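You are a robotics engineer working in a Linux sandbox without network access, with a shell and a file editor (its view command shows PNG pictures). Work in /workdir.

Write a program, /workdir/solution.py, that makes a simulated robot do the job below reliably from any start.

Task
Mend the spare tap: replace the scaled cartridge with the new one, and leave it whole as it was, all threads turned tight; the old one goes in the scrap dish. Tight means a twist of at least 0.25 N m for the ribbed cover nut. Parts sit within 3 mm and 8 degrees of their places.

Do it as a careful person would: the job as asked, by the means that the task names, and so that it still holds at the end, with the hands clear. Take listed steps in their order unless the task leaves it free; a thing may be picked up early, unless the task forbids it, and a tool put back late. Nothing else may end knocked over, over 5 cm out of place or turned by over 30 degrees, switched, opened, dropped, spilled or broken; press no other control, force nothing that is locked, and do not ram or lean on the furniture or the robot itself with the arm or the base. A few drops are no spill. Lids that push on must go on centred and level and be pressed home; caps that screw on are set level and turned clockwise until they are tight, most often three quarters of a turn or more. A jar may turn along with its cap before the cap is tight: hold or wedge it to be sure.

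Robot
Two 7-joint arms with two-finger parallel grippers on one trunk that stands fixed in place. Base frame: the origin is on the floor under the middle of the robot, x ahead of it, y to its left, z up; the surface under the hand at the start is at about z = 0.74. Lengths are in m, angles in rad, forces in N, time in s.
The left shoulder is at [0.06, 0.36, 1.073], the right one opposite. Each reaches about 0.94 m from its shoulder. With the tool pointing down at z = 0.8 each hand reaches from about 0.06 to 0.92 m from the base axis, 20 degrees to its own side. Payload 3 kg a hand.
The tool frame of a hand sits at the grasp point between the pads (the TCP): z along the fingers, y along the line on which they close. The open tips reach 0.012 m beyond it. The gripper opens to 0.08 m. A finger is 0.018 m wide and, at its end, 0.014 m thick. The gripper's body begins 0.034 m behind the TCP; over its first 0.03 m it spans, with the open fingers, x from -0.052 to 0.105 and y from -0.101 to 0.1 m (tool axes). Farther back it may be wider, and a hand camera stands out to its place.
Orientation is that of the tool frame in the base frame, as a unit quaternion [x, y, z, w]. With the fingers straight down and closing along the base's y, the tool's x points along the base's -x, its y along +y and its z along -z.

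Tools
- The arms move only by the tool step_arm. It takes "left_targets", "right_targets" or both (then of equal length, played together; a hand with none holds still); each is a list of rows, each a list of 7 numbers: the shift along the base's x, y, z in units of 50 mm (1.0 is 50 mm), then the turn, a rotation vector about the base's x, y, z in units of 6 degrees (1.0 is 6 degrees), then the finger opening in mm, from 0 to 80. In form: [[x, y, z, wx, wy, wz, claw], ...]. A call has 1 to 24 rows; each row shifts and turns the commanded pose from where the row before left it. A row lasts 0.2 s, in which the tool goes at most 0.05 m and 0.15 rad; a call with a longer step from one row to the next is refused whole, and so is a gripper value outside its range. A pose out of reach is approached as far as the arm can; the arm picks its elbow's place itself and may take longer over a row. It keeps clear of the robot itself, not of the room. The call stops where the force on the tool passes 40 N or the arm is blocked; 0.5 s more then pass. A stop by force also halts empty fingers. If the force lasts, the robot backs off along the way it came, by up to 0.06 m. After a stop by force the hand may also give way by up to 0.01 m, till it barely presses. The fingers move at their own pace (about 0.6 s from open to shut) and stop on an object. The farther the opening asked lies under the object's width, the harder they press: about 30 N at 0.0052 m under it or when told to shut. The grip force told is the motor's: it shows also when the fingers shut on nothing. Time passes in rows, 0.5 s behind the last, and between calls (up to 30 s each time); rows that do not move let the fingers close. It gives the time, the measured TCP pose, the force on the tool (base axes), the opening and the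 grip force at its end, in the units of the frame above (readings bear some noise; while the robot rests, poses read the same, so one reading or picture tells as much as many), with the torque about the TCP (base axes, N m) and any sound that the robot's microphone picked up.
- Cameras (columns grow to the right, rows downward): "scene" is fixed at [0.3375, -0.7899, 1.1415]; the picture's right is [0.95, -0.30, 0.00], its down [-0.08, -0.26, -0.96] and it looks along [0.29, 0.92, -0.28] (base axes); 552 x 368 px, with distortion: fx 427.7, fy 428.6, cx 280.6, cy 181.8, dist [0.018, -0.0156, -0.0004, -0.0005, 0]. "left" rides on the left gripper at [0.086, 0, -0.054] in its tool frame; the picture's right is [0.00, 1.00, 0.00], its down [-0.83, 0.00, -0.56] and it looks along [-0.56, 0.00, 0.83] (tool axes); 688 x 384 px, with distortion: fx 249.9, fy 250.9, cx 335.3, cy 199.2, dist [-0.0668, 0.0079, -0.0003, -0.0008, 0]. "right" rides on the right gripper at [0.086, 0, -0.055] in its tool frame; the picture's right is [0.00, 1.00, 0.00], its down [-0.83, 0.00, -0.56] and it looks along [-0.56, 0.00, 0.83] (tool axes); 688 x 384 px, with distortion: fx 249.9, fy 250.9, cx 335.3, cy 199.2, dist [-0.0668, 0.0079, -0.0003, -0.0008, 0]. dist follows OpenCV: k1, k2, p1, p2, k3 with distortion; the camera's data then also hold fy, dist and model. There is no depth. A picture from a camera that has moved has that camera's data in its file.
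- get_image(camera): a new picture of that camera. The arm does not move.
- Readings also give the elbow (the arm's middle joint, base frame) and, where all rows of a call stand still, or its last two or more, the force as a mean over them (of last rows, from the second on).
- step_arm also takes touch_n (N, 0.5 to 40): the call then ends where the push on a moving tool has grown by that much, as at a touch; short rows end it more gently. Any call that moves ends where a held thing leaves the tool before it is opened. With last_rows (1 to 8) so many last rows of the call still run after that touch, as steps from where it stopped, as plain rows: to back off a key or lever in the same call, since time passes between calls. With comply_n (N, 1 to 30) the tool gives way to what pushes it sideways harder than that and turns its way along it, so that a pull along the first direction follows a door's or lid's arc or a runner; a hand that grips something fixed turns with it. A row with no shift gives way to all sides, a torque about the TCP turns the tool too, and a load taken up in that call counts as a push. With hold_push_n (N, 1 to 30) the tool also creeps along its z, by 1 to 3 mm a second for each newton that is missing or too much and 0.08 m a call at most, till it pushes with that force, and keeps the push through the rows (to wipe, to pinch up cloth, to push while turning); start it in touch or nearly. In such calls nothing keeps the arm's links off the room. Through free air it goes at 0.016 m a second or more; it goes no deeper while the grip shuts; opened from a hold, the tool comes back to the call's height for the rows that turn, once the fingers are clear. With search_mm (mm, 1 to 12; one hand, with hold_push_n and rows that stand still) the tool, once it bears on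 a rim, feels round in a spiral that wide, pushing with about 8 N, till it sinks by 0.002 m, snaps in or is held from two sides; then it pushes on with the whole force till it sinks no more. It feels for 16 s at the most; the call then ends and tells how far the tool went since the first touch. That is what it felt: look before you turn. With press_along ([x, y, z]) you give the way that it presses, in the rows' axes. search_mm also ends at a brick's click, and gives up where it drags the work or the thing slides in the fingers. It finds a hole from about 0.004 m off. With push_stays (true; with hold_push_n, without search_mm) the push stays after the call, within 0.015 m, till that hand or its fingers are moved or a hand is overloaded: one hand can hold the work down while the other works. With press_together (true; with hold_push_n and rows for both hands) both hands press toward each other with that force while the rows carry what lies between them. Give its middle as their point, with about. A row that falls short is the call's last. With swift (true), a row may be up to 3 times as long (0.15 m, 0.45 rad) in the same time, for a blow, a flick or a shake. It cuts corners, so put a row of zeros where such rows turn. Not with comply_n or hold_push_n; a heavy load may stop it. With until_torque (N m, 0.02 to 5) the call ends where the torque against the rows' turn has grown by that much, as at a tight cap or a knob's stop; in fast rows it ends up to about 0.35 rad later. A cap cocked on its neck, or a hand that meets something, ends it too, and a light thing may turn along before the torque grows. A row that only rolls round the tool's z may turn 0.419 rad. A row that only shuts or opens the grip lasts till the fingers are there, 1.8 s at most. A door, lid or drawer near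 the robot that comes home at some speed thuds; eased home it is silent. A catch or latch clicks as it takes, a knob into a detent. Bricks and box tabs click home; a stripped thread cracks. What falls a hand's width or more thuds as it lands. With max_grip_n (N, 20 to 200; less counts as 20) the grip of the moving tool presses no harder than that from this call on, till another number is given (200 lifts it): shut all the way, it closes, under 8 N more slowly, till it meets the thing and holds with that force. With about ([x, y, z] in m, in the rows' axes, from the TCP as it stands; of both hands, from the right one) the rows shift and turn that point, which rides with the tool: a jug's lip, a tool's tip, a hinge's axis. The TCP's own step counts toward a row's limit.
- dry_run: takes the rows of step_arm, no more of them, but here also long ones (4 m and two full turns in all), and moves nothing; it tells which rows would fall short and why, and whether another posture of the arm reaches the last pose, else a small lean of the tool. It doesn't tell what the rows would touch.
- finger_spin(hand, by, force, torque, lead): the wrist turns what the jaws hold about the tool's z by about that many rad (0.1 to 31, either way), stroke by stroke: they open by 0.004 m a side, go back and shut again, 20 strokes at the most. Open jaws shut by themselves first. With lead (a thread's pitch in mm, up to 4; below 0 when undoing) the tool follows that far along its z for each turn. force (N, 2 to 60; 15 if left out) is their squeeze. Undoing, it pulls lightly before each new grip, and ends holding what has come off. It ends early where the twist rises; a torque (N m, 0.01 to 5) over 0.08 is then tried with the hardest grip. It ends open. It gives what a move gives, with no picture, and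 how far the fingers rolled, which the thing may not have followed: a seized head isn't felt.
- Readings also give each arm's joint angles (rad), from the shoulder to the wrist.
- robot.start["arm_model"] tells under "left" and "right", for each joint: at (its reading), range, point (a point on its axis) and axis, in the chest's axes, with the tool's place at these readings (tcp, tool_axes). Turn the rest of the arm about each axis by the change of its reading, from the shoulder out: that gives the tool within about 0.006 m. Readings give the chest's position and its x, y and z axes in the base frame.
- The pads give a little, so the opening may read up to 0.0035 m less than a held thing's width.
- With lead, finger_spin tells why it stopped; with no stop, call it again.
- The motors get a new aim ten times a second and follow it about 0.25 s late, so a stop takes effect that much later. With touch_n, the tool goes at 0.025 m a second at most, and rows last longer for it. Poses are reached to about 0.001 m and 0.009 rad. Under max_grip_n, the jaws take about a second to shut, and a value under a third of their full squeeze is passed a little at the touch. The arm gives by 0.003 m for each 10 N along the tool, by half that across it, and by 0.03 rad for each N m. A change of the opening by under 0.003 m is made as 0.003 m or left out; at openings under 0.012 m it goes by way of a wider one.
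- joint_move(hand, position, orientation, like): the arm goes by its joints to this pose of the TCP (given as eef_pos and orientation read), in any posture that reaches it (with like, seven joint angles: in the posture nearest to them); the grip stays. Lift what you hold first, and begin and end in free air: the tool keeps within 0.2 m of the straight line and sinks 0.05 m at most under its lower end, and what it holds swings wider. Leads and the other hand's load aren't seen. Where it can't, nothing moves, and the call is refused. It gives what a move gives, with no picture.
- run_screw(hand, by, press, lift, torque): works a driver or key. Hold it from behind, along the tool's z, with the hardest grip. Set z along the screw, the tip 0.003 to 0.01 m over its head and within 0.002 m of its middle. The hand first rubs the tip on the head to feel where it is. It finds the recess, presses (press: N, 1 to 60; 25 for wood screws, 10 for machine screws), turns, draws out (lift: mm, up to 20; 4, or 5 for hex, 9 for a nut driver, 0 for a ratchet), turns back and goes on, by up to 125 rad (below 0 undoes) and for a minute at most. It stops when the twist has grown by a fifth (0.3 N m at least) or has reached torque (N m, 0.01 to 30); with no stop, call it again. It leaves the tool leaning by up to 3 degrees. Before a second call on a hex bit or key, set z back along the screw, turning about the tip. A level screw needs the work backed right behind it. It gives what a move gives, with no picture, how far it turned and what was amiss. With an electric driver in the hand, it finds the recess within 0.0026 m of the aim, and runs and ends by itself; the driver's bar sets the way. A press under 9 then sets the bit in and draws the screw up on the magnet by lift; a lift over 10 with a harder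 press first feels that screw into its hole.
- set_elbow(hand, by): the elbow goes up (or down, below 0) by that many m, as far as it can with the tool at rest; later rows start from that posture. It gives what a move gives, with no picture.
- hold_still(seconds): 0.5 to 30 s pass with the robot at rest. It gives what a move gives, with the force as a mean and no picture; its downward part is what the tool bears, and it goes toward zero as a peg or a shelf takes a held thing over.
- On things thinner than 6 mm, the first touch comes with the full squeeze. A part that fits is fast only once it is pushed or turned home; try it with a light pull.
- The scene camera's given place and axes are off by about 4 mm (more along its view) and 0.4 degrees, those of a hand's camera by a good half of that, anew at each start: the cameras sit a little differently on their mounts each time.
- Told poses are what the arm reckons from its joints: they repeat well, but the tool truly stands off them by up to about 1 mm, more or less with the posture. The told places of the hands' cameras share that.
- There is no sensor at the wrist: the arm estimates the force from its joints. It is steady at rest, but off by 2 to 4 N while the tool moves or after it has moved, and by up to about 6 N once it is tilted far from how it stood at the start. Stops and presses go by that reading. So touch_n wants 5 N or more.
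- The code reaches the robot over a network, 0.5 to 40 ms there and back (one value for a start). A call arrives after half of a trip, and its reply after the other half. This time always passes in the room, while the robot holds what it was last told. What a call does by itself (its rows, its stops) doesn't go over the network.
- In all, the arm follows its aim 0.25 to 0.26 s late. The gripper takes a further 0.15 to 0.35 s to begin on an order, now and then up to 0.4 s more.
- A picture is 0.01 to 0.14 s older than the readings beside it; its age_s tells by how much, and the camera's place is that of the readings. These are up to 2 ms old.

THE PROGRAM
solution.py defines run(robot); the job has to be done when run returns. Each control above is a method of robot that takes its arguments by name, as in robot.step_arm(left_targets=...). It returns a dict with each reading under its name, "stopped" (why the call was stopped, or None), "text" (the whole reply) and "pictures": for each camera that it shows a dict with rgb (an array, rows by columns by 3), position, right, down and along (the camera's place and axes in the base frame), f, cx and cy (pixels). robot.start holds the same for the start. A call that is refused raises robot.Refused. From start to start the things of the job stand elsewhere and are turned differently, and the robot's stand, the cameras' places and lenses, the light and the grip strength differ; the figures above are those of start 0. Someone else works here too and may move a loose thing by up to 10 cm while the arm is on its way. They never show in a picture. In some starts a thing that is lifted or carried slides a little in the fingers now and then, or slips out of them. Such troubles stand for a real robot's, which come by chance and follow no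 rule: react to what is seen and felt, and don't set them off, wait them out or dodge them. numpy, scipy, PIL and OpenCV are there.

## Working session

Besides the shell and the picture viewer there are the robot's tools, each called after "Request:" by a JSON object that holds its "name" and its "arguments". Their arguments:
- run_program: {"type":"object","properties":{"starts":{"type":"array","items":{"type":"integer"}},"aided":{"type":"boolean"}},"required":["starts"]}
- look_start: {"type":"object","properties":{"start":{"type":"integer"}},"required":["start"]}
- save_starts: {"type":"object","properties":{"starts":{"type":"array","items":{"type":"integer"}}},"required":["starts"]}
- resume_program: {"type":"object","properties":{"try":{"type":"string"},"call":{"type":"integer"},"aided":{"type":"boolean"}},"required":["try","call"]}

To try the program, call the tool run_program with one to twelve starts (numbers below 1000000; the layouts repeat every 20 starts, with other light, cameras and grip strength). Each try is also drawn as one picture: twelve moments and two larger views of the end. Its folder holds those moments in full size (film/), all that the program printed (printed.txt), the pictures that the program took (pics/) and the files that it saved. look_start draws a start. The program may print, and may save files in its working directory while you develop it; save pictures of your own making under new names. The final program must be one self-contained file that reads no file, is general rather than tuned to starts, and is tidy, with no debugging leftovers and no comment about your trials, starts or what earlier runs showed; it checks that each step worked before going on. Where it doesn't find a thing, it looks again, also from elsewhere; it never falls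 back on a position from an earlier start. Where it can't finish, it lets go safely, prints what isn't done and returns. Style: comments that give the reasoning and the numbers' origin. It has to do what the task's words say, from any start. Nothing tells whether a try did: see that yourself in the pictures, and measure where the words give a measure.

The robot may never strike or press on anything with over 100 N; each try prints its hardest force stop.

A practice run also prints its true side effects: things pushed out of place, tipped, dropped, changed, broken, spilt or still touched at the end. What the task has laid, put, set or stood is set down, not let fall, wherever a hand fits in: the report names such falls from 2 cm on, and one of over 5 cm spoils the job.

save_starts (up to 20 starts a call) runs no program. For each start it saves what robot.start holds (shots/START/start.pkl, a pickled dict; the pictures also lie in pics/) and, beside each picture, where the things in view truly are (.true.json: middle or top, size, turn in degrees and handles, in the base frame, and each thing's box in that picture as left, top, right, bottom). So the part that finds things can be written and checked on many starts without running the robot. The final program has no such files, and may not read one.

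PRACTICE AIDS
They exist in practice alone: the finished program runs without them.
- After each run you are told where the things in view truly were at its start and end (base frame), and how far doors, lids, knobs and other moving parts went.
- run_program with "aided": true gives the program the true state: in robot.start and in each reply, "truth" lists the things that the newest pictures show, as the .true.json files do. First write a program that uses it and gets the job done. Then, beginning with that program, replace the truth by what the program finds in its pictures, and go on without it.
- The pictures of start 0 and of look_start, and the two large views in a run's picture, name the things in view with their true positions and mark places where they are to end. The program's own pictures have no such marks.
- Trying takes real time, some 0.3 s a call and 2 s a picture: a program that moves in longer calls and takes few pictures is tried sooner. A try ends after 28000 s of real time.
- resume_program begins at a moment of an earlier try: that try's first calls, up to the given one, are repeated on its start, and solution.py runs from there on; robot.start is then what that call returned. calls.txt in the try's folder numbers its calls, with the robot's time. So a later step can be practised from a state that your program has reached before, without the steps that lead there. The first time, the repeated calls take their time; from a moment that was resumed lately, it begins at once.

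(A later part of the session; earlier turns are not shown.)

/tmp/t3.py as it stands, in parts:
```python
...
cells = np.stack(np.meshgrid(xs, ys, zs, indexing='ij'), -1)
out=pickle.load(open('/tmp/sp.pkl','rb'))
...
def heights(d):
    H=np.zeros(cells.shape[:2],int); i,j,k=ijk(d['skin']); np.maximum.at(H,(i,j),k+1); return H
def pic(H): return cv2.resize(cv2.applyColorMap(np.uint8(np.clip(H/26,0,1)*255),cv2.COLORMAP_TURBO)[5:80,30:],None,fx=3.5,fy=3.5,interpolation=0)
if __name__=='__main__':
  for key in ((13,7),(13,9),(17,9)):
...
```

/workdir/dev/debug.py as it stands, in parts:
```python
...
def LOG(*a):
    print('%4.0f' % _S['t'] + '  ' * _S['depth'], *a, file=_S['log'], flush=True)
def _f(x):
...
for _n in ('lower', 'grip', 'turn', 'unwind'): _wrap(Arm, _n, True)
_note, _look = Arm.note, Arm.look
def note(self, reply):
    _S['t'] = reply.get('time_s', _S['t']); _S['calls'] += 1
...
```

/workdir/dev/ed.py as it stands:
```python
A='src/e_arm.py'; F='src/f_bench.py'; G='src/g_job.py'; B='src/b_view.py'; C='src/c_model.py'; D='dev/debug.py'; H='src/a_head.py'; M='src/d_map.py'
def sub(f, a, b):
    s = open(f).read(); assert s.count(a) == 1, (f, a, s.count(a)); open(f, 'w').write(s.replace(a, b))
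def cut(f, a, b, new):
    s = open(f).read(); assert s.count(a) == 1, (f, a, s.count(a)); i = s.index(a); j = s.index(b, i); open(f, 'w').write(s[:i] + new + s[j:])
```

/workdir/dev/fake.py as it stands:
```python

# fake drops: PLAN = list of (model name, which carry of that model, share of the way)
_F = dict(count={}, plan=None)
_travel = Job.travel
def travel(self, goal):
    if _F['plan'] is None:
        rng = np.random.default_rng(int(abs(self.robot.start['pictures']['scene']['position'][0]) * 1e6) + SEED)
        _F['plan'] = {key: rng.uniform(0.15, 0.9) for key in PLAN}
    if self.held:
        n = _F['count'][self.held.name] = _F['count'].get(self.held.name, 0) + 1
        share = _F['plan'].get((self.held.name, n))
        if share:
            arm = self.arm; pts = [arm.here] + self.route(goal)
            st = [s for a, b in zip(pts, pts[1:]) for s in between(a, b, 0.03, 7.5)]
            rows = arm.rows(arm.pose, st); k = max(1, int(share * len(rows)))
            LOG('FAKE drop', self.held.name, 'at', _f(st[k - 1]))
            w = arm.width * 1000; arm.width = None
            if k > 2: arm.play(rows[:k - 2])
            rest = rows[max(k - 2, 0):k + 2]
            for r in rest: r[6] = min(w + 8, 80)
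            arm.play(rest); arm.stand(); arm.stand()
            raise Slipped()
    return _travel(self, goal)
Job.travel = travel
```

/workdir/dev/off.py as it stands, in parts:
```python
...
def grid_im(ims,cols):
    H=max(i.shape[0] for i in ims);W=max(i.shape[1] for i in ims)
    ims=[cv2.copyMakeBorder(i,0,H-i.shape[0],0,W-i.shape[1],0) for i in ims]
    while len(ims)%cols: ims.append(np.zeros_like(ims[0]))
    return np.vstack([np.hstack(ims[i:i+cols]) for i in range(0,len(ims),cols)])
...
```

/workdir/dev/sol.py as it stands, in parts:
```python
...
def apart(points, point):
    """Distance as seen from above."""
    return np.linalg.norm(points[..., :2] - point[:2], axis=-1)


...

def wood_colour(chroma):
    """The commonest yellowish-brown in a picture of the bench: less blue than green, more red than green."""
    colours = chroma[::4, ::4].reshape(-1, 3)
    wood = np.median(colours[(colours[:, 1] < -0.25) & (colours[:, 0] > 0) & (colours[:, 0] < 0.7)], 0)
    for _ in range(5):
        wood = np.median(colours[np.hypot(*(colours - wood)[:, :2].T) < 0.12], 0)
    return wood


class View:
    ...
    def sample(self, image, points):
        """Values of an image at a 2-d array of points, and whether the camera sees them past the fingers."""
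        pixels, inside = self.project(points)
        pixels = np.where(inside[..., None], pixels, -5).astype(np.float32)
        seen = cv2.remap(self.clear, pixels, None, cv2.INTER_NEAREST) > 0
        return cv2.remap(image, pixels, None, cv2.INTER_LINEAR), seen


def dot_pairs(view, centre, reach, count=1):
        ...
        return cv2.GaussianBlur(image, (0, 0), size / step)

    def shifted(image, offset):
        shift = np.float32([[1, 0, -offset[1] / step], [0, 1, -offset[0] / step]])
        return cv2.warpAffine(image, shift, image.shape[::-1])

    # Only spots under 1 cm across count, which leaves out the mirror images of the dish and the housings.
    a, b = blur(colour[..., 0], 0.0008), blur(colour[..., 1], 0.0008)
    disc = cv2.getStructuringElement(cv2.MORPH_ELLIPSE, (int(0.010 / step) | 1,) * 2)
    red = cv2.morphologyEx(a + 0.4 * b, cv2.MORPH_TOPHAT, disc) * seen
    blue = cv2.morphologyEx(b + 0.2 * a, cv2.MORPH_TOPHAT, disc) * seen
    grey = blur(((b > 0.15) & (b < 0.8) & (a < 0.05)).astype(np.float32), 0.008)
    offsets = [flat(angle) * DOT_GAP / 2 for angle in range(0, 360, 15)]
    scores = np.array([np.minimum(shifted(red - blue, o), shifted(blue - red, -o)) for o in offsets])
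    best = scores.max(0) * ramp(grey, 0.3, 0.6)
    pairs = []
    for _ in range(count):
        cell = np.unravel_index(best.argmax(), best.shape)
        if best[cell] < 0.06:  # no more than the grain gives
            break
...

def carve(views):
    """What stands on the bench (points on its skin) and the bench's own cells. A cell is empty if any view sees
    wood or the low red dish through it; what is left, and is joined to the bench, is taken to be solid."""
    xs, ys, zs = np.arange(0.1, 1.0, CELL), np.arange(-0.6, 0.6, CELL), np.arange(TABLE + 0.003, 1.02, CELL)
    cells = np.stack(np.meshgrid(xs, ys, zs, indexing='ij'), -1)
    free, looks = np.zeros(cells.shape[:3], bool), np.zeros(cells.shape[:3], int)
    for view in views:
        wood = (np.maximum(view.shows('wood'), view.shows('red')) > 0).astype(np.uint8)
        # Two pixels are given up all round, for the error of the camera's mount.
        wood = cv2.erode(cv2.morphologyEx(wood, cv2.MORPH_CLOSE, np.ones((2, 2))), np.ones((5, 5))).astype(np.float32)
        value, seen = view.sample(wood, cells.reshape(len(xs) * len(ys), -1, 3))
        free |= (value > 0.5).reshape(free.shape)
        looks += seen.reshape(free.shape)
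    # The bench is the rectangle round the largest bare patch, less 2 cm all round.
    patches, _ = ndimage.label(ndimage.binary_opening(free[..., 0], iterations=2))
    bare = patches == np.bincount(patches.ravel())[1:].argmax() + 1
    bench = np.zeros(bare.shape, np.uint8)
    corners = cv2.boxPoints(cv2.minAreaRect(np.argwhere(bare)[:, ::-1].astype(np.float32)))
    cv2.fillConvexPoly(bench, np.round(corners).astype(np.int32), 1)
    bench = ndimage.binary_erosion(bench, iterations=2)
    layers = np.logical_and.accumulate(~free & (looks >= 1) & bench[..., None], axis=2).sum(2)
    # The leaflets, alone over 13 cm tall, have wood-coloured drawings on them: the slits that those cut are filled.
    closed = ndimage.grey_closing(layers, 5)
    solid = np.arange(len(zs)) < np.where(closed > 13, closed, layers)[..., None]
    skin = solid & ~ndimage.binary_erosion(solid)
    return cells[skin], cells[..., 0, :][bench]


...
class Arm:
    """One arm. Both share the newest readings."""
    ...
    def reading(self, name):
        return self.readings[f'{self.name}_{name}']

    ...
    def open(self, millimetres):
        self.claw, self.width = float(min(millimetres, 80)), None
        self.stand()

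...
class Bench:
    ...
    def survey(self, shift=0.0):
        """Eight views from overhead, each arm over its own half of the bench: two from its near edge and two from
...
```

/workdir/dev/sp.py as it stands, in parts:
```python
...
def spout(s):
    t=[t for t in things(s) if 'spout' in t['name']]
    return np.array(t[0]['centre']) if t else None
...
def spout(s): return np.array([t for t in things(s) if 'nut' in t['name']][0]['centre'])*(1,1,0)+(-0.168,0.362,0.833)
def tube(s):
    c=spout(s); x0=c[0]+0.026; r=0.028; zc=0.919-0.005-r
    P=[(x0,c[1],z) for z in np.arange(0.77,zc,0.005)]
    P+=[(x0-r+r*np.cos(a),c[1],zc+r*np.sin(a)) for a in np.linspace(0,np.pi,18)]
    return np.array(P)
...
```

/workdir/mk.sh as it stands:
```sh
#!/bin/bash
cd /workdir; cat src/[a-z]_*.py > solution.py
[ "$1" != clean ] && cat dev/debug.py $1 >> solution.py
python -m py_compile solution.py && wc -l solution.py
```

View /workdir/v/a.png

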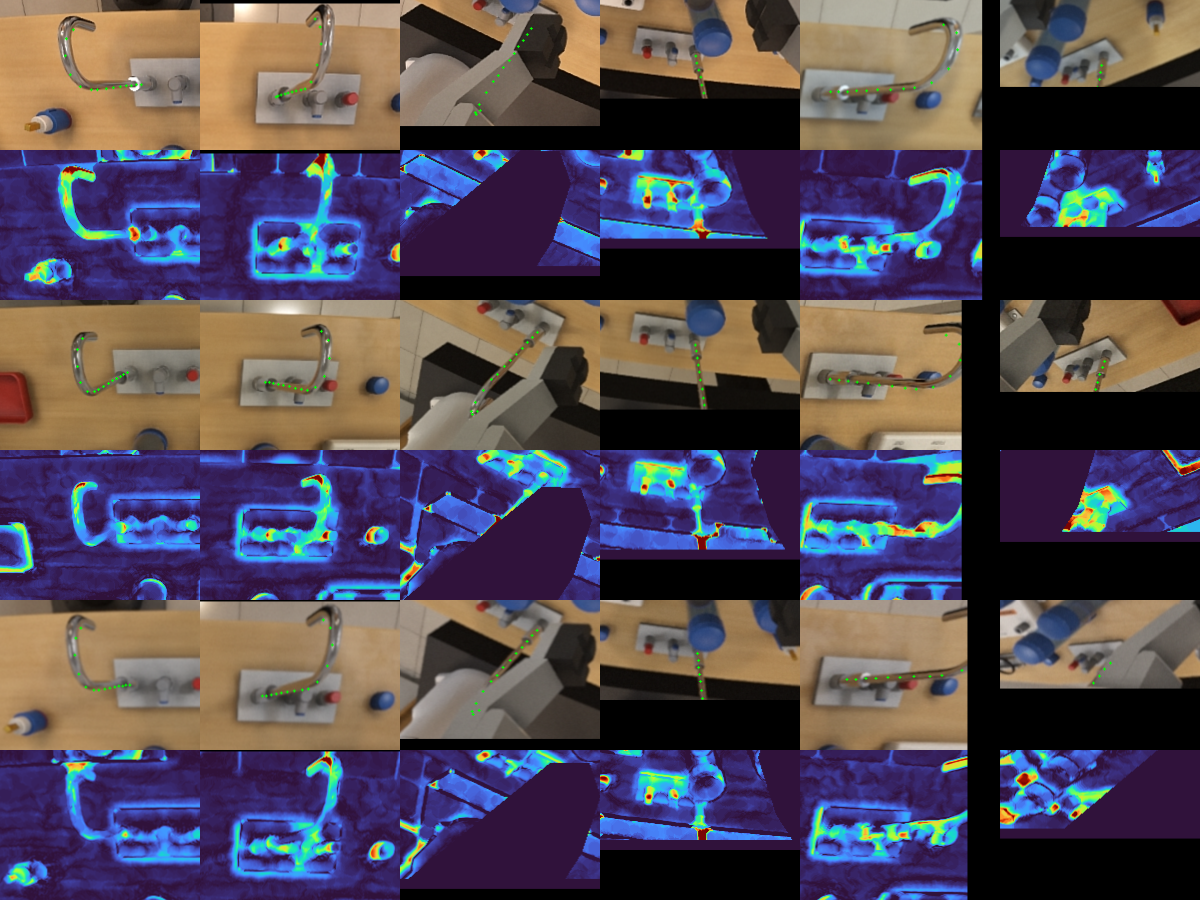

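```bash
cd /workdir && cat > /tmp/e.py <<'EOF'
exec(open('dev/ed.py').read())
sub(M, """def carve(views):
""", '''def slender(views, cells, layers):
    """Which cells hold thin chrome, like the filter's spout; it mirrors the wood, so its colour tells nothing. It
    shows as streaks under 15 pixels wide that differ from their ground by 15 %, more than the wood's grain does.
    Other cells meet such streaks in every view by chance, so only those count that form a post from 6 to 15 cm
    above something low, or hang on to one within 7 cm of it and up to 20 cm high."""
    streaked, looks = np.ones(cells.shape[:3], bool), np.zeros(cells.shape[:3], int)
    for view in views:
        light = np.ascontiguousarray(view.light)
        over, under = (cv2.morphologyEx(light, way, disc(15)) for way in (cv2.MORPH_CLOSE, cv2.MORPH_OPEN))
        # Widened by 4 pixels, about half a cell, a streak can't slip between two cells.
        value, seen = view.sample(cv2.dilate(over - under, disc(9)), cells.reshape(layers.size, -1, 3))
        streaked &= ((value > 0.15) | ~seen).reshape(streaked.shape)
        looks += seen.reshape(streaked.shape)
    streaked &= (looks >= 2) & (np.arange(cells.shape[2]) < 20)
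    low = (layers > 0) & (ndimage.maximum_filter(ndimage.grey_opening(layers, 3), 9) < 11)
    posts = low & (streaked[..., 6:15].sum(2) >= 7)
    near = ndimage.binary_dilation(posts, disc(15))
    return ndimage.binary_propagation(streaked & posts[..., None], np.ones((3, 3, 3)), streaked & near[..., None])


def carve(views):
''')
sub(M, """    solid = np.arange(len(zs)) < np.where(closed > 13, closed, layers)[..., None]
""", """    layers = np.where(closed > 13, closed, layers)
    solid = (np.arange(len(zs)) < layers[..., None]) | slender(views, cells, layers)
""")
sub(B, """def wood_colour(chroma):
""", """def disc(size):
    return cv2.getStructuringElement(cv2.MORPH_ELLIPSE, (size, size))


def wood_colour(chroma):
""")
sub(B, """    disc = cv2.getStructuringElement(cv2.MORPH_ELLIPSE, (int(0.010 / step) | 1,) * 2)
    red = cv2.morphologyEx(a + 0.4 * b, cv2.MORPH_TOPHAT, disc) * seen
    blue = cv2.morphologyEx(b + 0.2 * a, cv2.MORPH_TOPHAT, disc) * seen
""", """    spot = disc(int(0.010 / step) | 1)
    red = cv2.morphologyEx(a + 0.4 * b, cv2.MORPH_TOPHAT, spot) * seen
    blue = cv2.morphologyEx(b + 0.2 * a, cv2.MORPH_TOPHAT, spot) * seen
""")
EOF
python3 /tmp/e.py; grep -n "disc\b" src/*.py; cat > /tmp/t7.py <<'EOF'
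exec(open('/tmp/t3.py').read().split("if __name__")[0])
res=[]
for run,d in out.items():
    s=d['s']; T=tube(s); skin,bench=carve(survey(run))
    gap=cKDTree(skin).query(T)[0].max()
    far=(cKDTree(d['skin']).query(skin)[0]>0.015)&(cKDTree(T).query(skin)[0]>0.03)
    loc=apart(skin,T[0])<0.11
    tap=spout(s)-(-0.168,0.362,0)
    new=skin[far]
    im=pic(heights(dict(skin=skin))); cv2.putText(im,'%s %d %d %d'%(run[-12:],gap*1000,(far&loc).sum(),(far&~loc).sum()),(2,12),0,0.45,(255,255,255))
    res.append((gap*5000+(far&loc).sum()+3*(far&~loc).sum(),im))
    print(run[-11:],round(gap*1000),(far&loc).sum(),(far&~loc).sum(),round(apart(new,tap).min(),2) if len(new) else '',end=' | ')
res.sort(key=lambda r:-r[0])
cv2.imwrite('v/a.png',grid_im([r[1] for r in res[:8]+res[20::10]],4))
EOF
python3 /tmp/t7.py
```

```text
src/b_view.py:16:def disc(size):
src/b_view.py:146:    spot = disc(int(0.010 / step) | 1)
src/d_map.py:25:        over, under = (cv2.morphologyEx(light, way, disc(15)) for way in (cv2.MORPH_CLOSE, cv2.MORPH_OPEN))
src/d_map.py:27:        value, seen = view.sample(cv2.dilate(over - under, disc(9)), cells.reshape(layers.size, -1, 3))
src/d_map.py:33:    near = ndimage.binary_dilation(posts, disc(15))
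036_start67 8 122 1 0.34 | 036_start68 15 30 0 0.36 | 036_start69 8 79 0 0.34 | 036_start70 8 33 0 0.37 | 036_start71 16 299 175 0.1 | 036_start72 9 37 0 0.34 | 037_start73 12 46 0 0.36 | 037_start74 9 51 0 0.34 | 037_start75 8 36 450 0.04 | 037_start76 16 85 0 0.37 | 037_start77 8 92 1 0.34 | 037_start78 8 41 204 0.19 | 037_start79 8 55 0 0.36 | 037_start80 11 84 751 0.34 | 038_start81 8 68 0 0.35 | 038_start82 8 81 0 0.34 | 038_start83 9 75 0 0.34 | 038_start84 8 72 0 0.37 | 038_start85 9 65 0 0.34 | 038_start86 9 103 0 0.34 | 038_start87 9 103 2 0.34 | 038_start88 12 24 0 0.38 | 038_start89 8 42 0 0.35 | 038_start90 8 23 0 0.38 | 038_start91 16 406 253 0.13 | 038_start92 34 40 0 0.34 | 39_start100 15 59 712 0.33 | 39_start101 8 61 0 0.35 | 039_start69 8 88 0 0.34 | 039_start81 8 65 0 0.35 | 039_start85 9 48 225 0.21 | 039_start93 8 33 0 0.34 | 039_start94 9 53 0 0.34 | 039_start95 9 82 491 0.04 | 039_start96 12 36 145 0.18 | 039_start97 8 120 2 0.34 | 039_start98 9 10 219 0.18 | 039_start99 12 34 0 0.36 | 40_start102 8 79 0 0.35 | 40_start103 15 57 0 0.35 | 40_start104 9 60 0 0.37 | 40_start105 9 50 316 0.2 | 40_start106 8 91 0 0.35 | 40_start107 8 115 0 0.34 | 40_start108 15 59 0 0.36 | 40_start110 8 41 0 0.34 | 41_start102 8 84 0 0.34 | 41_start103 16 59 0 0.34 | 41_start104 9 84 0 0.37 | 41_start110 8 47 0 0.34 | 42_start106 9 99 0 0.35 | 42_start108 12 53 0 0.35 | 42_start110 8 47 0 0.34 | 42_start111 17 387 272 0.12 | 42_start112 8 14 276 0.19 | 42_start113 15 59 0 0.36 | 42_start114 9 52 303 0.2 | 42_start115 8 28 283 0.07 | 47_start226 9 115 494 0.34 | 
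```

View /workdir/v/a.png

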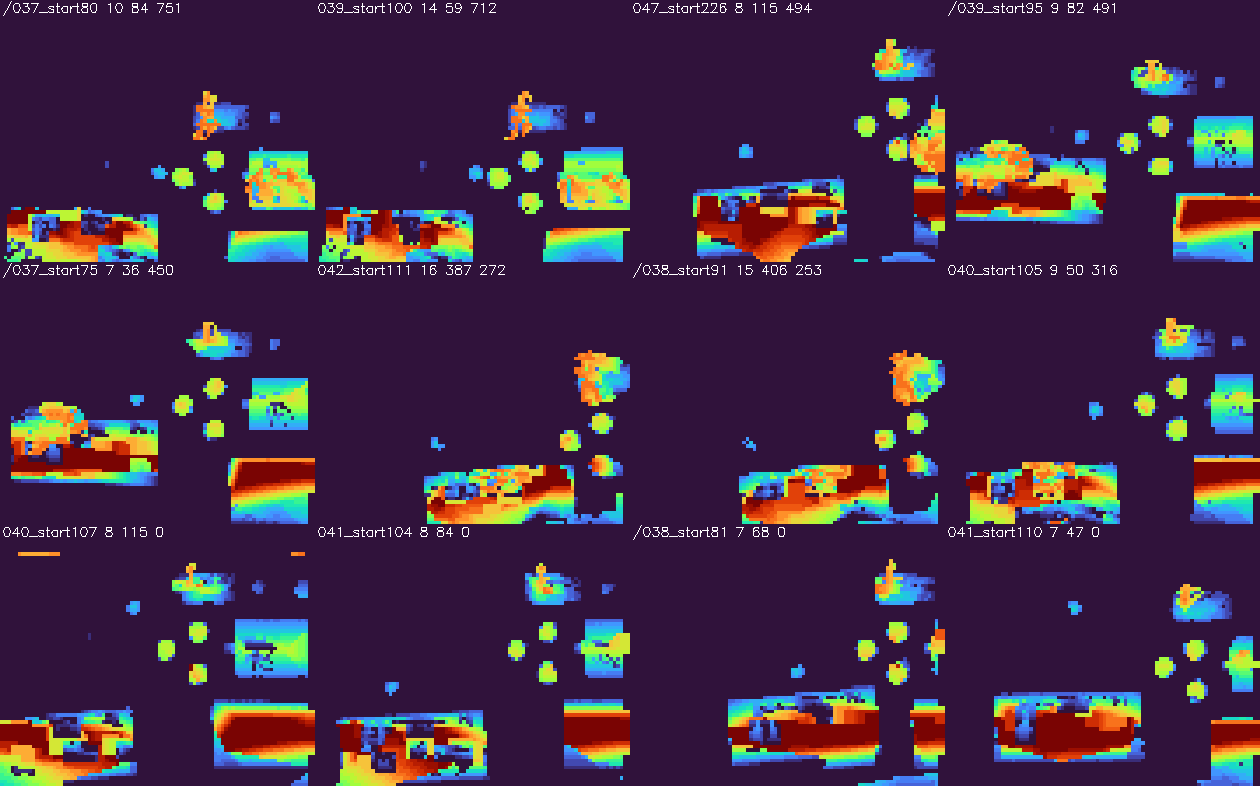

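```bash
cd /workdir && cat > /tmp/e.py <<'EOF'
exec(open('dev/ed.py').read())
sub(M, """    low = (layers > 0) & (ndimage.maximum_filter(ndimage.grey_opening(layers, 3), 9) < 11)
    posts = low & (streaked[..., 6:15].sum(2) >= 7)
""", """    tall = ndimage.binary_propagation(ndimage.grey_opening(layers, 3) > 11, mask=layers > 0)
    posts = (layers > 0) & ~ndimage.binary_dilation(tall, disc(7)) & (streaked[..., 6:15].sum(2) >= 7)
""")
EOF
python3 /tmp/e.py; python3 /tmp/t7.py
```

```text
036_start67 8 122 1 0.34 | 036_start68 15 30 0 0.36 | 036_start69 8 79 0 0.34 | 036_start70 8 33 0 0.37 | 036_start71 16 299 1 0.34 | 036_start72 9 37 0 0.34 | 037_start73 12 46 0 0.36 | 037_start74 9 51 0 0.34 | 037_start75 8 36 0 0.34 | 037_start76 16 85 0 0.37 | 037_start77 8 92 1 0.34 | 037_start78 8 41 0 0.34 | 037_start79 8 55 0 0.36 | 037_start80 11 84 0 0.34 | 038_start81 8 68 0 0.35 | 038_start82 8 81 0 0.34 | 038_start83 9 75 0 0.34 | 038_start84 8 72 0 0.37 | 038_start85 9 65 0 0.34 | 038_start86 9 103 0 0.34 | 038_start87 9 103 2 0.34 | 038_start88 12 24 0 0.38 | 038_start89 8 42 0 0.35 | 038_start90 8 23 0 0.38 | 038_start91 16 406 1 0.34 | 038_start92 34 40 0 0.34 | 39_start100 15 59 0 0.33 | 39_start101 8 61 0 0.35 | 039_start69 8 88 0 0.34 | 039_start81 8 65 0 0.35 | 039_start85 9 48 0 0.34 | 039_start93 8 33 0 0.34 | 039_start94 9 53 0 0.34 | 039_start95 9 82 0 0.34 | 039_start96 12 36 0 0.35 | 039_start97 8 120 2 0.34 | 039_start98 9 10 0 0.34 | 039_start99 12 34 0 0.36 | 40_start102 8 79 0 0.35 | 40_start103 15 57 0 0.35 | 40_start104 9 60 0 0.37 | 40_start105 9 50 0 0.35 | 40_start106 8 91 0 0.35 | 40_start107 8 115 0 0.34 | 40_start108 15 59 0 0.36 | 40_start110 8 41 0 0.34 | 41_start102 8 84 0 0.34 | 41_start103 16 59 0 0.34 | 41_start104 9 84 0 0.37 | 41_start110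 8 47 0 0.34 | 42_start106 9 99 0 0.35 | 42_start108 12 53 0 0.35 | 42_start110 8 47 0 0.34 | 42_start111 17 387 2 0.34 | 42_start112 8 14 0 0.34 | 42_start113 15 59 0 0.36 | 42_start114 9 52 0 0.34 | 42_start115 8 28 0 0.35 | 47_start226 9 115 0 0.34 | 
```

View /workdir/v/a.png

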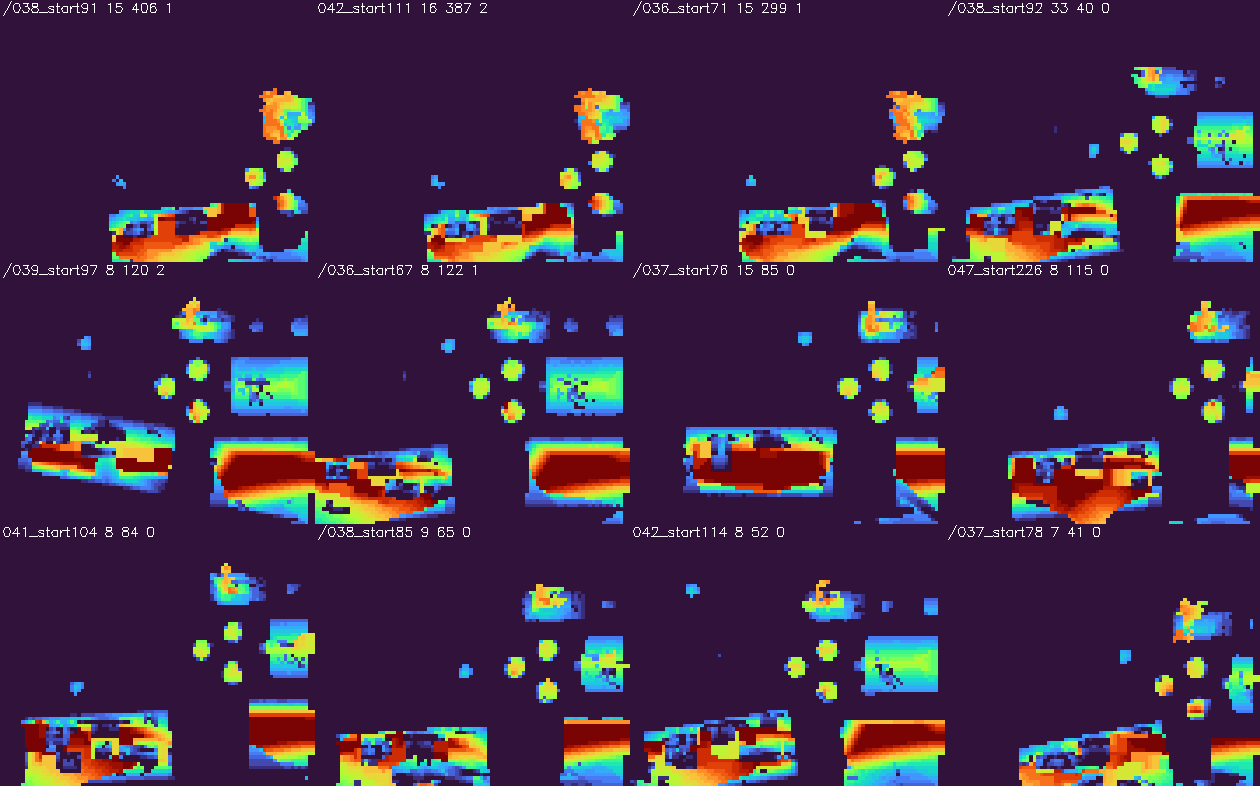

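```bash
cd /workdir && grep -H "stopped" runs/0{3[6-9],4[0-9]}_*/log.txt | grep -v "torque grew\|held thing left" | sed 's/stopped stopped in row//; s/(the readings.*the  //; s/; the commanded.*th //' | cut -c1-170; grep -n "^[0-9]* 7[234][0-9]\.[0-9] s" runs/047_start226/calls.txt
```

```text
runs/036_start67/log.txt: 134         <<  24 (right hand): the force on the tool passed its limit at 40 N (the readings are from after th [0.4686, -0.1263, 0.8788]
runs/036_start67/log.txt: 404       <<  2 (right hand): it sank and bears again, or is held from two sides; the commanded pose is now t [0.4671, -0.1263, 0.8891]
runs/036_start67/log.txt: 669       <<  3 (right hand): the force on the tool passed its limit at 40 N (the readings are from after the [0.4682, -0.1261, 0.9167]
runs/036_start70/log.txt: 688       <<  2 (right hand): it sank and bears again, or is held from two sides; the commanded pose is now t [0.5192, 0.0244, 0.8892]
runs/036_start70/log.txt: 699       <<  5 (right hand): the force on the tool passed its limit at 40 N (the readings are from after the [0.5196, 0.0244, 0.9157]
runs/037_start73/log.txt: 721       <<  2 (left hand): it sank and bears again, or is held from two sides[0.4666, 0.0241, 0.8893]
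runs/037_start74/log.txt: 727       <<  2 (right hand): it sank and bears again, or is held from two sides; the commanded pose is now t [0.517, -0.1262, 0.8893]
runs/037_start75/log.txt: 763       <<  2 (left hand): it sank and bears again, or is held from two sides[0.5203, -0.0767, 0.8894]
runs/037_start77/log.txt: 775       <<  2 (right hand): it sank and bears again, or is held from two sides; the commanded pose is now t [0.4693, -0.1254, 0.8887]
runs/037_start78/log.txt: 750       <<  2 (left hand): it sank and bears again, or is held from two sides[0.5699, 0.0237, 0.8911]
runs/037_start79/log.txt:  85       <<  3 (right hand): the force on the tool passed its limit at 40 N (the readings are from after the [0.4666, 0.0239, 0.8899]
runs/037_start79/log.txt: 755       <<  2 (right hand): it sank and bears again, or is held from two sides; the commanded pose is now t [0.4674, 0.0238, 0.8891]
runs/038_start83/log.txt: 661       <<  3 (right hand): the force on the tool passed its limit at 40 N (the readings are from after the [0.4684, -0.0755, 0.9165]
runs/038_start84/log.txt: 624       <<  2 (right hand): it sank and bears again, or is held from two sides; the commanded pose is now t [0.466, -0.0269, 0.8903]
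runs/038_start85/log.txt: 792       <<  2 (left hand): it sank and bears again, or is held from two sides[0.5177, -0.0263, 0.8896]
runs/038_start86/log.txt: 615       <<  2 (left hand): it sank and bears again, or is held from two sides[0.47, 0.0739, 0.8889]
runs/038_start87/log.txt: 625       <<  3 (right hand): the force on the tool passed its limit at 40 N (the readings are from after the [0.4672, -0.126, 0.9153]
runs/038_start89/log.txt: 597       <<  3 (left hand): the force on the tool passed its limit at 40 N [0.4686, 0.0733, 0.9162]
runs/039_start101/log.txt: 808       <<  3 (left hand): the force on the tool passed its limit at 40 N [0.4697, 0.0748, 0.9159]
runs/039_start69/log.txt: 602       <<  3 (left hand): the force on the tool passed its limit at 40 N [0.4688, 0.0746, 0.9165]
runs/039_start93/log.txt: 687         <<  24 (left hand): the force on the tool passed its limit at 40 N (the readings are from after the [0.468, 0.024, 0.9146]
runs/039_start94/log.txt: 587       <<  2 (right hand): it sank and bears again, or is held from two sides; the commanded pose is now t [0.5177, -0.1274, 0.8895]
runs/039_start95/log.txt: 406       <<  2 (left hand): it sank and bears again, or is held from two sides[0.5181, -0.0751, 0.888]
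runs/039_start95/log.txt: 656       <<  2 (left hand): it sank and bears again, or is held from two sides[0.5187, -0.0762, 0.8888]
runs/039_start97/log.txt: 360       <<  2 (right hand): it sank and bears again, or is held from two sides; the commanded pose is now t [0.4679, -0.1257, 0.8887]
runs/039_start99/log.txt: 680       <<  2 (right hand): it sank and bears again, or is held from two sides; the commanded pose is now t [0.4672, 0.0238, 0.8892]
runs/040_start107/log.txt:  94         <<  17 (right hand): the force on the tool passed its limit at 40 N (the readings are from after th [0.3497, -0.0801, 0.7599]
runs/040_start107/log.txt: 363         <<  7 (right hand): the force on the tool passed its limit at 40 N (the readings are from after the [0.4021, -0.2629, 0.7867]
runs/040_start107/log.txt: 900       <<  3 (right hand): the force on the tool passed its limit at 40 N (the readings are from after the [0.4684, -0.1263, 0.9163]
runs/040_start110/log.txt: 931       <<  2 (right hand): it sank and bears again, or is held from two sides; the commanded pose is now t [0.5166, 0.0245, 0.8887]
runs/042_start112/log.txt: 595       <<  2 (left hand): it sank and bears again, or is held from two sides[0.516, -0.0753, 0.8888]
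runs/042_start113/log.txt: 704         <<  24 (left hand): the force on the tool passed its limit at 40 N (the readings are from after the [0.4676, 0.023, 0.8786]
runs/047_start226/log.txt: 695         <<  8 (left hand): the force on the tool passed its limit at 40 N [0.3317, 0.3928, 0.8813]
runs/047_start226/log.txt: 697       <<  7 (left hand): the force on the tool passed its limit at 46 N [0.377, 0.4091, 0.8911]
runs/047_start226/log.txt: 699       <<  7 (left hand): the force on the tool passed its limit at 45 N [0.3767, 0.3809, 0.8925]
runs/047_start226/log.txt: 739           <<  9 (left hand): the arm was blocked (forearm on something outside)[0.4631, 0.2548, 0.7862]
487:487 723.7 s step_arm
488:488 726.4 s step_arm
489:489 727.1 s step_arm
490:490 728.7 s step_arm
491:491 729.6 s step_arm
492:492 730.8 s dry_run
493:493 730.9 s dry_run
494:494 736.3 s step_arm
495:495 737.0 s step_arm
496:496 739.1 s step_arm
497:497 740.0 s step_arm
498:498 741.1 s step_arm
499:499 741.4 s dry_run
500:500 741.4 s dry_run
501:501 744.1 s step_arm
502:502 744.1 s get_image
503:503 744.3 s dry_run
504:504 744.3 s dry_run
505:505 746.3 s step_arm
506:506 746.3 s get_image
```

```bash
cd /workdir && cat > solution.py <<'EOF'
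def run(robot):
    def show(r):
        for k in ('left_eef_pos', 'left_orientation', 'left_elbow', 'left_joint angles', 'left_ft_force'):
            print(k, r[k], end='; ')
        print(r['stopped'])
    show(robot.start)
    for by in (0.1, 0.1, 0.1):
        try:
            r = robot.set_elbow(hand='left', by=by); show(r); print(r['text'].split('\n')[-1][:200], r['time_s'])
        except robot.Refused as e:
            print('refused', e)
    import json
    print(json.dumps(robot.start.get('arm_model', {}).get('left')))
EOF
```

```text
(no output)
```

Request:
{"name": "resume_program", "arguments": {"try": "047_start226", "call": 495}}

```text
start 226: the program ran to its end; ended at 741 s after 3 calls; force stops 3, the hardest at 46 N; side effects: filter spout was pushed out of place; tap handle is still touched; picture: runs/048_start226/film.png
truly, at the start (base frame, m): new cartridge middle [0.578, 0.025, 0.774], turned 161.0 degrees; ribbed cover nut middle [0.468, 0.074, 0.852], turned -90.0 degrees; tap handle middle [0.429, 0.074, 0.892], turned -90.0 degrees; scrap dish top [0.385, -0.072, 0.744], turned 94.0 degrees; filter housing middle [0.503, 0.369, 0.8], turned 90.0 degrees; filter housing middle [0.573, 0.459, 0.8], turned 90.0 degrees; filter housing middle [0.453, 0.459, 0.8], turned 90.0 degrees; leaflet middle [0.765, 0.095, 0.873], turned -84.0 degrees; swan-neck spout middle [0.3, 0.436, 0.833], turned -90.0 degrees
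truly, at the end (base frame, m): new cartridge middle [0.467, 0.075, 0.859], turned -90.0 degrees; ribbed cover nut middle [0.468, 0.074, 0.852], turned 58.0 degrees; tap handle middle [0.421, 0.242, 0.787], turned -162.0 degrees; scaled cartridge middle [0.382, -0.07, 0.778], turned -128.0 degrees; scrap dish top [0.385, -0.072, 0.744], turned 94.0 degrees; filter housing middle [0.503, 0.369, 0.8], turned 90.0 degrees; filter housing middle [0.453, 0.459, 0.8], turned 90.0 degrees; filter housing middle [0.573, 0.459, 0.8], turned 90.0 degrees; swan-neck spout middle [0.332, 0.468, 0.833], turned -123.0 degrees; inlet elbow middle [0.365, 0.503, 0.769], turned -90.0 degrees; fitting stand middle [0.357, 0.501, 0.752], turned -91.0 degrees; leaflet middle [0.765, 0.095, 0.873], turned -84.0 degrees; scrap dish middle [0.385, -0.072, 0.751], turned -86.0 degrees; flow knob middle [0.328, 0.629, 0.75], turned 90.0 degrees; red tea towel middle [0.478, -0.514, 0.763], its own corners [[0.444, -0.43, 0.741], [0.386, -0.519, 0.742], [0.445, -0.635, 0.754], [0.613, -0.434, 0.741]], 19% lying open
left_eef_pos [0.4604, 0.2574, 0.7951]; left_orientation [0.386, 0.885, 0.103, -0.239]; left_elbow [0.103, 0.042, 1.1349]; left_joint angles [-1.454, -1.3, 1.859, 2.253, 1.009, 1.349, -1.18]; left_ft_force [-0.7, -2.0, -0.1]; None
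left_eef_pos [0.4611, 0.2564, 0.7959]; left_orientation [0.386, 0.885, 0.103, -0.239]; left_elbow [0.141, 0.0852, 1.2301]; left_joint angles [-1.595, -0.944, 2.012, 2.29, 0.707, 1.094, -0.986]; left_ft_force [-1.7, -1.7, -0.5]; None
stops so far: 3, the hardest at 46 N 738.2
left_eef_pos [0.4611, 0.2569, 0.7961]; left_orientation [0.385, 0.885, 0.102, -0.24]; left_elbow [0.2209, 0.2322, 1.3271]; left_joint angles [-2.272, -0.447, 2.632, 2.335, -0.019, 0.89, -0.456]; left_ft_force [-1.8, -1.8, -1.2]; None
stops so far: 3, the hardest at 46 N 739.9
left_eef_pos [0.4608, 0.2568, 0.7959]; left_orientation [0.385, 0.885, 0.102, -0.24]; left_elbow [0.2209, 0.2322, 1.3271]; left_joint angles [-2.271, -0.449, 2.63, 2.335, -0.017, 0.89, -0.456]; left_ft_force [-1.9, -2.0, -1.1]; None
stops so far: 3, the hardest at 46 N 740.7
{"at": [0.08604, -0.074, 0.04206, 1.9532, 0.00471, 1.26309, 0.12741], "range": [[-2.86234, 2.86234], [-1.72788, 1.72788], [-2.86234, 2.86234], [0.10472, 3.03687], [-2.86234, 2.86234], [-0.57596, 3.12414], [-3.64774, 2.07694]], "point": [[0.06, 0.36, 0.0], [0.06, 0.36, 0.0], [0.0367, 0.362, 0.3151], [0.1183, 0.3515, 0.3212], [0.5061, 0.3018, 0.2833], [0.5061, 0.3018, 0.2833], [0.5933, 0.2905, 0.1762]], "axis": [[0.0, 0.0, -1.0], [0.0859, 0.9963, 0.0], [0.0737, -0.0063, -0.9973], [0.1275, 0.9918, 0.0031], [-0.9451, 0.1206, 0.3036], [0.1261, 0.992, -0.0014], [0.0009, 0.0013, 1.0]], "slides": [false, false, false, false, false, false, false], "tcp": [0.5932, 0.2904, 0.0762], "tool_axes": [[-1.0, -0.001, 0.0009], [-0.001, 1.0, -0.0013], [-0.0009, -0.0013, -1.0]]}
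```

```bash
cd /workdir && python3 - <<'EOF'
exec(open('dev/ed.py').read())
sub(D, "_note, _look = Arm.note, Arm.look\n", """_follow = Arm.follow
def follow(self, way, step):
    try: return _follow(self, way, step)
    finally: LOG('  ~~', self.name, _f(self.here), 'E', self.reading('elbow'), 'J', self.reading('joint angles'), 'held' if self.width else '')
Arm.follow = follow
_note, _look = Arm.note, Arm.look
""")
EOF
cat > dev/p.py <<'EOF'
SEED = 11
PLAN = [('new cartridge', 1), ('handle', 2), ('cover nut', 2)]
EOF
./mk.sh "dev/fake.py dev/p.py"; cat dev/S
```

```text
1760 solution.py
#!/bin/bash
# summary of the newest runs of these starts
for s in "$@"; do d=$(ls -d /workdir/runs/*_start$s | tail -1)
echo "== $s $(tail -1 $d/log.txt | awk '{print $1"s",$9}') $(tail -1 $d/printed.txt | cut -c1-100)"
grep -E '!!|<< stopped|thud|crack|FAKE|turn_over\(|unwind' $d/log.txt | grep -v -E 'torque grew|it sank|!! (take_off|seat|screw|press|scrap|fetch|turn_over)' | sed 's/the force on the tool passed its limit at/LIMIT/; s/(the readings are from after.* \[/[/; s/; the commanded.* \[/ [/; s/  */ /g' | cut -c1-120 | head -${N:-10}
echo "   $(grep -E 'twist\(|work_in|final handle|feel\(' $d/log.txt | sed -E 's/.*twist.*-> /tw /; s/.*work_in.*-> /wi /; s/.*feel\((.).*-> /\1 /; s/.*final handle.*\] (y[-0-9.]+) .*(ag[-0-9.]+).* (y[-0-9.]+) t.*/H \1 \2 \3/' | awk '{if($1=="tw"||$1=="H")printf "%s; ",$0; else printf "%s %.1f; ",$1,$2*1000}')"
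done
```

Request:
{"name": "run_program", "arguments": {"starts": [120,126,127,131,134,135]}}

```text
start 120: the program ran to its end; ended at 873 s after 594 calls; force stops 0; side effects: none; picture: runs/049_start120/film.png
truly, at the start (base frame, m): new cartridge middle [0.637, 0.151, 0.774], turned -74.0 degrees; ribbed cover nut middle [0.618, -0.076, 0.852], turned -90.0 degrees; tap handle middle [0.579, -0.076, 0.892], turned -90.0 degrees; scrap dish top [0.588, -0.224, 0.744], turned 74.0 degrees; scrap dish middle [0.588, -0.224, 0.751], turned -106.0 degrees; filter housing middle [0.653, 0.219, 0.8], turned 90.0 degrees; swan-neck spout middle [0.45, 0.286, 0.833], turned -90.0 degrees; filter housing middle [0.603, 0.309, 0.8], turned 90.0 degrees; filter housing middle [0.723, 0.309, 0.8], turned 90.0 degrees
truly, at the end (base frame, m): new cartridge middle [0.635, 0.107, 0.758], turned -65.0 degrees; ribbed cover nut middle [0.47, -0.07, 0.754], turned -144.0 degrees; tap handle middle [0.481, 0.041, 0.763], turned -92.0 degrees; scaled cartridge middle [0.58, -0.246, 0.778], turned -123.0 degrees; scrap dish top [0.588, -0.224, 0.744], turned 74.0 degrees; swan-neck spout middle [0.45, 0.286, 0.833], turned -90.0 degrees; vent stopper middle [0.478, 0.384, 0.764], turned -90.0 degrees; flow knob middle [0.478, 0.479, 0.75], turned 90.0 degrees; sealing ring middle [0.478, 0.616, 0.758], turned 90.0 degrees; inlet elbow middle [0.486, 0.336, 0.769], turned -90.0 degrees
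The new cartridge has slipped from the fingers.
Not done: seat the new cartridge; screw the cover nut tight; press the handle on; see that no fall has upset the dish.

start 126: the program ran to its end; ended at 918 s after 604 calls; force stops 0; side effects: tap nut on the floor; picture: runs/049_start126/film.png
truly, at the start (base frame, m): new cartridge middle [0.578, 0.025, 0.774], turned 161.0 degrees; ribbed cover nut middle [0.468, 0.074, 0.852], turned -90.0 degrees; tap handle middle [0.429, 0.074, 0.892], turned -90.0 degrees; scrap dish top [0.385, -0.072, 0.744], turned 94.0 degrees; filter housing middle [0.503, 0.369, 0.8], turned 90.0 degrees; filter housing middle [0.573, 0.459, 0.8], turned 90.0 degrees; filter housing middle [0.453, 0.459, 0.8], turned 90.0 degrees; leaflet middle [0.765, 0.095, 0.873], turned -84.0 degrees; red tea towel middle [0.478, -0.514, 0.763], its own corners [[0.444, -0.43, 0.741], [0.386, -0.519, 0.742], [0.445, -0.635, 0.754], [0.613, -0.434, 0.741]], 19% lying open; scrap dish middle [0.385, -0.072, 0.751], turned -86.0 degrees
truly, at the end (base frame, m): new cartridge middle [0.467, 0.074, 0.859], turned -89.0 degrees; tap handle middle [0.551, 0.23, 0.763], turned -90.0 degrees; scaled cartridge middle [0.382, -0.068, 0.778], turned -128.0 degrees; scrap dish top [0.385, -0.072, 0.744], turned 94.0 degrees; swan-neck spout middle [0.3, 0.436, 0.833], turned -90.0 degrees; filter housing middle [0.453, 0.459, 0.8], turned 90.0 degrees; filter housing middle [0.503, 0.369, 0.8], turned 90.0 degrees; fitting stand middle [0.328, 0.484, 0.752], turned -90.0 degrees; red tea towel middle [0.478, -0.514, 0.763], its own corners [[0.444, -0.43, 0.741], [0.386, -0.519, 0.742], [0.445, -0.635, 0.754], [0.613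, -0.434, 0.741]], 19% lying open; filter housing middle [0.573, 0.459, 0.8], turned 90.0 degrees; flow knob middle [0.328, 0.629, 0.75], turned 90.0 degrees
The new cartridge has slipped from the fingers.
The new cartridge could not be taken where it had been seen.
The new cartridge could not be taken where it had been seen.
The new cartridge could not be taken where it had been seen.
The new cartridge could not be taken where it had been seen.
The new cartridge could not be taken where it had been seen.
The new cartridge could not be taken where it had been seen.
The cover nut has slipped from the fingers.
The cover nut is nowhere to be seen.
Not done: screw the cover nut tight; press the handle on; see that no fall has upset the dish.

start 127: the program ran to its end; ended at 857 s after 557 calls; force stops 1, the hardest at 40 N; side effects: none; picture: runs/049_start127/film.png
truly, at the start (base frame, m): new cartridge middle [0.381, 0.079, 0.774], turned -109.0 degrees; ribbed cover nut middle [0.468, -0.126, 0.852], turned -90.0 degrees; tap handle middle [0.429, -0.126, 0.892], turned -90.0 degrees; scrap dish top [0.417, -0.269, 0.744], turned 63.0 degrees; swan-neck spout middle [0.3, 0.236, 0.833], turned -90.0 degrees; filter housing middle [0.503, 0.169, 0.8], turned 90.0 degrees; scrap dish middle [0.417, -0.269, 0.751], turned -117.0 degrees
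truly, at the end (base frame, m): new cartridge middle [0.467, -0.126, 0.859], turned -89.0 degrees; ribbed cover nut middle [0.468, -0.126, 0.852], turned 163.0 degrees; tap handle middle [0.429, -0.127, 0.892], turned -89.0 degrees; scaled cartridge middle [0.419, -0.268, 0.778], turned -167.0 degrees; scrap dish top [0.417, -0.269, 0.744], turned 63.0 degrees; sealing ring middle [0.328, 0.566, 0.758], turned 90.0 degrees; flow knob middle [0.328, 0.429, 0.75], turned 90.0 degrees; swan-neck spout middle [0.3, 0.236, 0.833], turned -90.0 degrees; vent stopper middle [0.328, 0.334, 0.764], turned -90.0 degrees; sealing ring middle [0.328, 0.654, 0.758], turned 90.0 degrees; filter housing middle [0.453, 0.259, 0.8], turned 90.0 degrees; inlet elbow middle [0.336, 0.286, 0.769], turned -90.0 degrees; ring rest middle [0.328, 0.654, 0.748], turned -90.0 degrees
The new cartridge has slipped from the fingers.
The cover nut has slipped from the fingers.
The cover nut stands a twist of 1.13 N m.
The handle has slipped from the fingers.
The tap is mended.

start 131: the program ran to its end; ended at 962 s after 650 calls; force stops 0; side effects: tap handle was dropped, not set down; tap cartridge was dropped, not set down; tap nut was dropped, not set down; picture: runs/049_start131/film.png
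truly, at the start (base frame, m): new cartridge middle [0.661, 0.044, 0.774], turned -160.0 degrees; ribbed cover nut middle [0.618, 0.124, 0.852], turned -90.0 degrees; tap handle middle [0.579, 0.124, 0.892], turned -90.0 degrees; scrap dish top [0.519, 0.021, 0.744], turned 55.0 degrees; swan-neck spout middle [0.45, 0.486, 0.833], turned -90.0 degrees; filter housing middle [0.653, 0.419, 0.8], turned 90.0 degrees; filter housing middle [0.603, 0.509, 0.8], turned 90.0 degrees; filter housing middle [0.723, 0.509, 0.8], turned 90.0 degrees; inlet elbow middle [0.486, 0.536, 0.769], turned -90.0 degrees; leaflet middle [0.833, 0.221, 0.873], turned -86.0 degrees; scrap dish middle [0.519, 0.021, 0.751], turned -125.0 degrees; fitting stand middle [0.478, 0.534, 0.752], turned -90.0 degrees
truly, at the end (base frame, m): ribbed cover nut middle [0.618, 0.124, 0.852], turned -47.0 degrees; tap handle middle [0.579, 0.124, 0.892], turned -90.0 degrees; scaled cartridge middle [0.518, 0.022, 0.778], turned -6.0 degrees; scrap dish top [0.519, 0.021, 0.744], turned 55.0 degrees; fitting stand middle [0.478, 0.534, 0.752], turned -90.0 degrees
The scaled cartridge has slipped from the fingers.
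The new cartridge has slipped from the fingers.
The cover nut has slipped from the fingers.
The cover nut stands a twist of 0.76 N m.
The handle has slipped from the fingers.
The handle has slipped from the fingers.
The tap is mended.

start 134: the program ran to its end; ended at 794 s after 525 calls; force stops 0; side effects: none; picture: runs/049_start134/film.png
truly, at the start (base frame, m): new cartridge middle [0.334, -0.126, 0.774], turned 129.0 degrees; ribbed cover nut middle [0.518, -0.126, 0.852], turned -90.0 degrees; tap handle middle [0.479, -0.126, 0.892], turned -90.0 degrees; scrap dish top [0.398, -0.237, 0.744], turned 101.0 degrees; filter housing middle [0.553, 0.169, 0.8], turned 90.0 degrees; filter housing middle [0.503, 0.259, 0.8], turned 90.0 degrees; swan-neck spout middle [0.35, 0.236, 0.833], turned -90.0 degrees; filter housing middle [0.623, 0.259, 0.8], turned 90.0 degrees; leaflet middle [0.798, -0.046, 0.873], turned -81.0 degrees; inlet elbow middle [0.386, 0.286, 0.769], turned -90.0 degrees
truly, at the end (base frame, m): ribbed cover nut middle [0.518, -0.126, 0.852], turned 175.0 degrees; tap handle middle [0.479, -0.126, 0.892], turned -90.0 degrees; scaled cartridge middle [0.397, -0.239, 0.778], turned -41.0 degrees; scrap dish top [0.398, -0.237, 0.744], turned 101.0 degrees; sealing ring middle [0.378, 0.566, 0.758], turned 90.0 degrees; flow knob middle [0.378, 0.429, 0.75], turned 90.0 degrees; swan-neck spout middle [0.35, 0.236, 0.833], turned -90.0 degrees; vent stopper middle [0.378, 0.334, 0.764], turned -90.0 degrees; sealing ring middle [0.378, 0.654, 0.758], turned 90.0 degrees; inlet elbow middle [0.386, 0.286, 0.769], turned -90.0 degrees; ring rest middle [0.378, 0.654, 0.748], turned -90.0 degrees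; filter housing middle [0.503, 0.259, 0.8], turned 90.0 degrees
The new cartridge has slipped from the fingers.
The cover nut has slipped from the fingers.
The cover nut stands a twist of 0.55 N m.
The handle has slipped from the fingers.
The tap is mended.

start 135: the program ran to its end; ended at 860 s after 570 calls; force stops 0; side effects: tap handle was dropped, not set down; tap cartridge was dropped, not set down; tap nut was dropped, not set down; picture: runs/049_start135/film.png
truly, at the start (base frame, m): new cartridge middle [0.536, 0.085, 0.774], turned 143.0 degrees; ribbed cover nut middle [0.518, -0.076, 0.852], turned -90.0 degrees; tap handle middle [0.479, -0.076, 0.892], turned -90.0 degrees; scrap dish top [0.397, -0.054, 0.744], turned 13.0 degrees; filter housing middle [0.553, 0.219, 0.8], turned 90.0 degrees; leaflet middle [0.683, -0.063, 0.873], turned -92.0 degrees; swan-neck spout middle [0.35, 0.286, 0.833], turned -90.0 degrees; filter housing middle [0.503, 0.309, 0.8], turned 90.0 degrees; filter housing middle [0.623, 0.309, 0.8], turned 90.0 degrees; scrap dish middle [0.397, -0.054, 0.751], turned -167.0 degrees; inlet elbow middle [0.386, 0.336, 0.769], turned -90.0 degrees
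truly, at the end (base frame, m): ribbed cover nut middle [0.518, -0.076, 0.852], turned -31.0 degrees; tap handle middle [0.479, -0.076, 0.892], turned -90.0 degrees; scaled cartridge middle [0.398, -0.055, 0.778], turned -51.0 degrees; scrap dish top [0.397, -0.054, 0.744], turned 13.0 degrees; swan-neck spout middle [0.35, 0.286, 0.833], turned -90.0 degrees; vent stopper middle [0.378, 0.384, 0.764], turned -90.0 degrees; flow knob middle [0.378, 0.479, 0.75], turned 90.0 degrees; sealing ring middle [0.378, 0.616, 0.758], turned 90.0 degrees; inlet elbow middle [0.386, 0.336, 0.769], turned -90.0 degrees; filter housing middle [0.503, 0.309, 0.8], turned 90.0 degrees; fitting stand middle [0.378, 0.334, 0.752], turned -90.0 degrees; sealing ring middle [0.378, 0.704, 0.758], turned 90.0 degrees
The handle has slipped from the fingers.
The new cartridge has slipped from the fingers.
The cover nut has slipped from the fingers.
The cover nut stands a twist of 0.53 N m.
The handle has slipped from the fingers.
The tap is mended.
```

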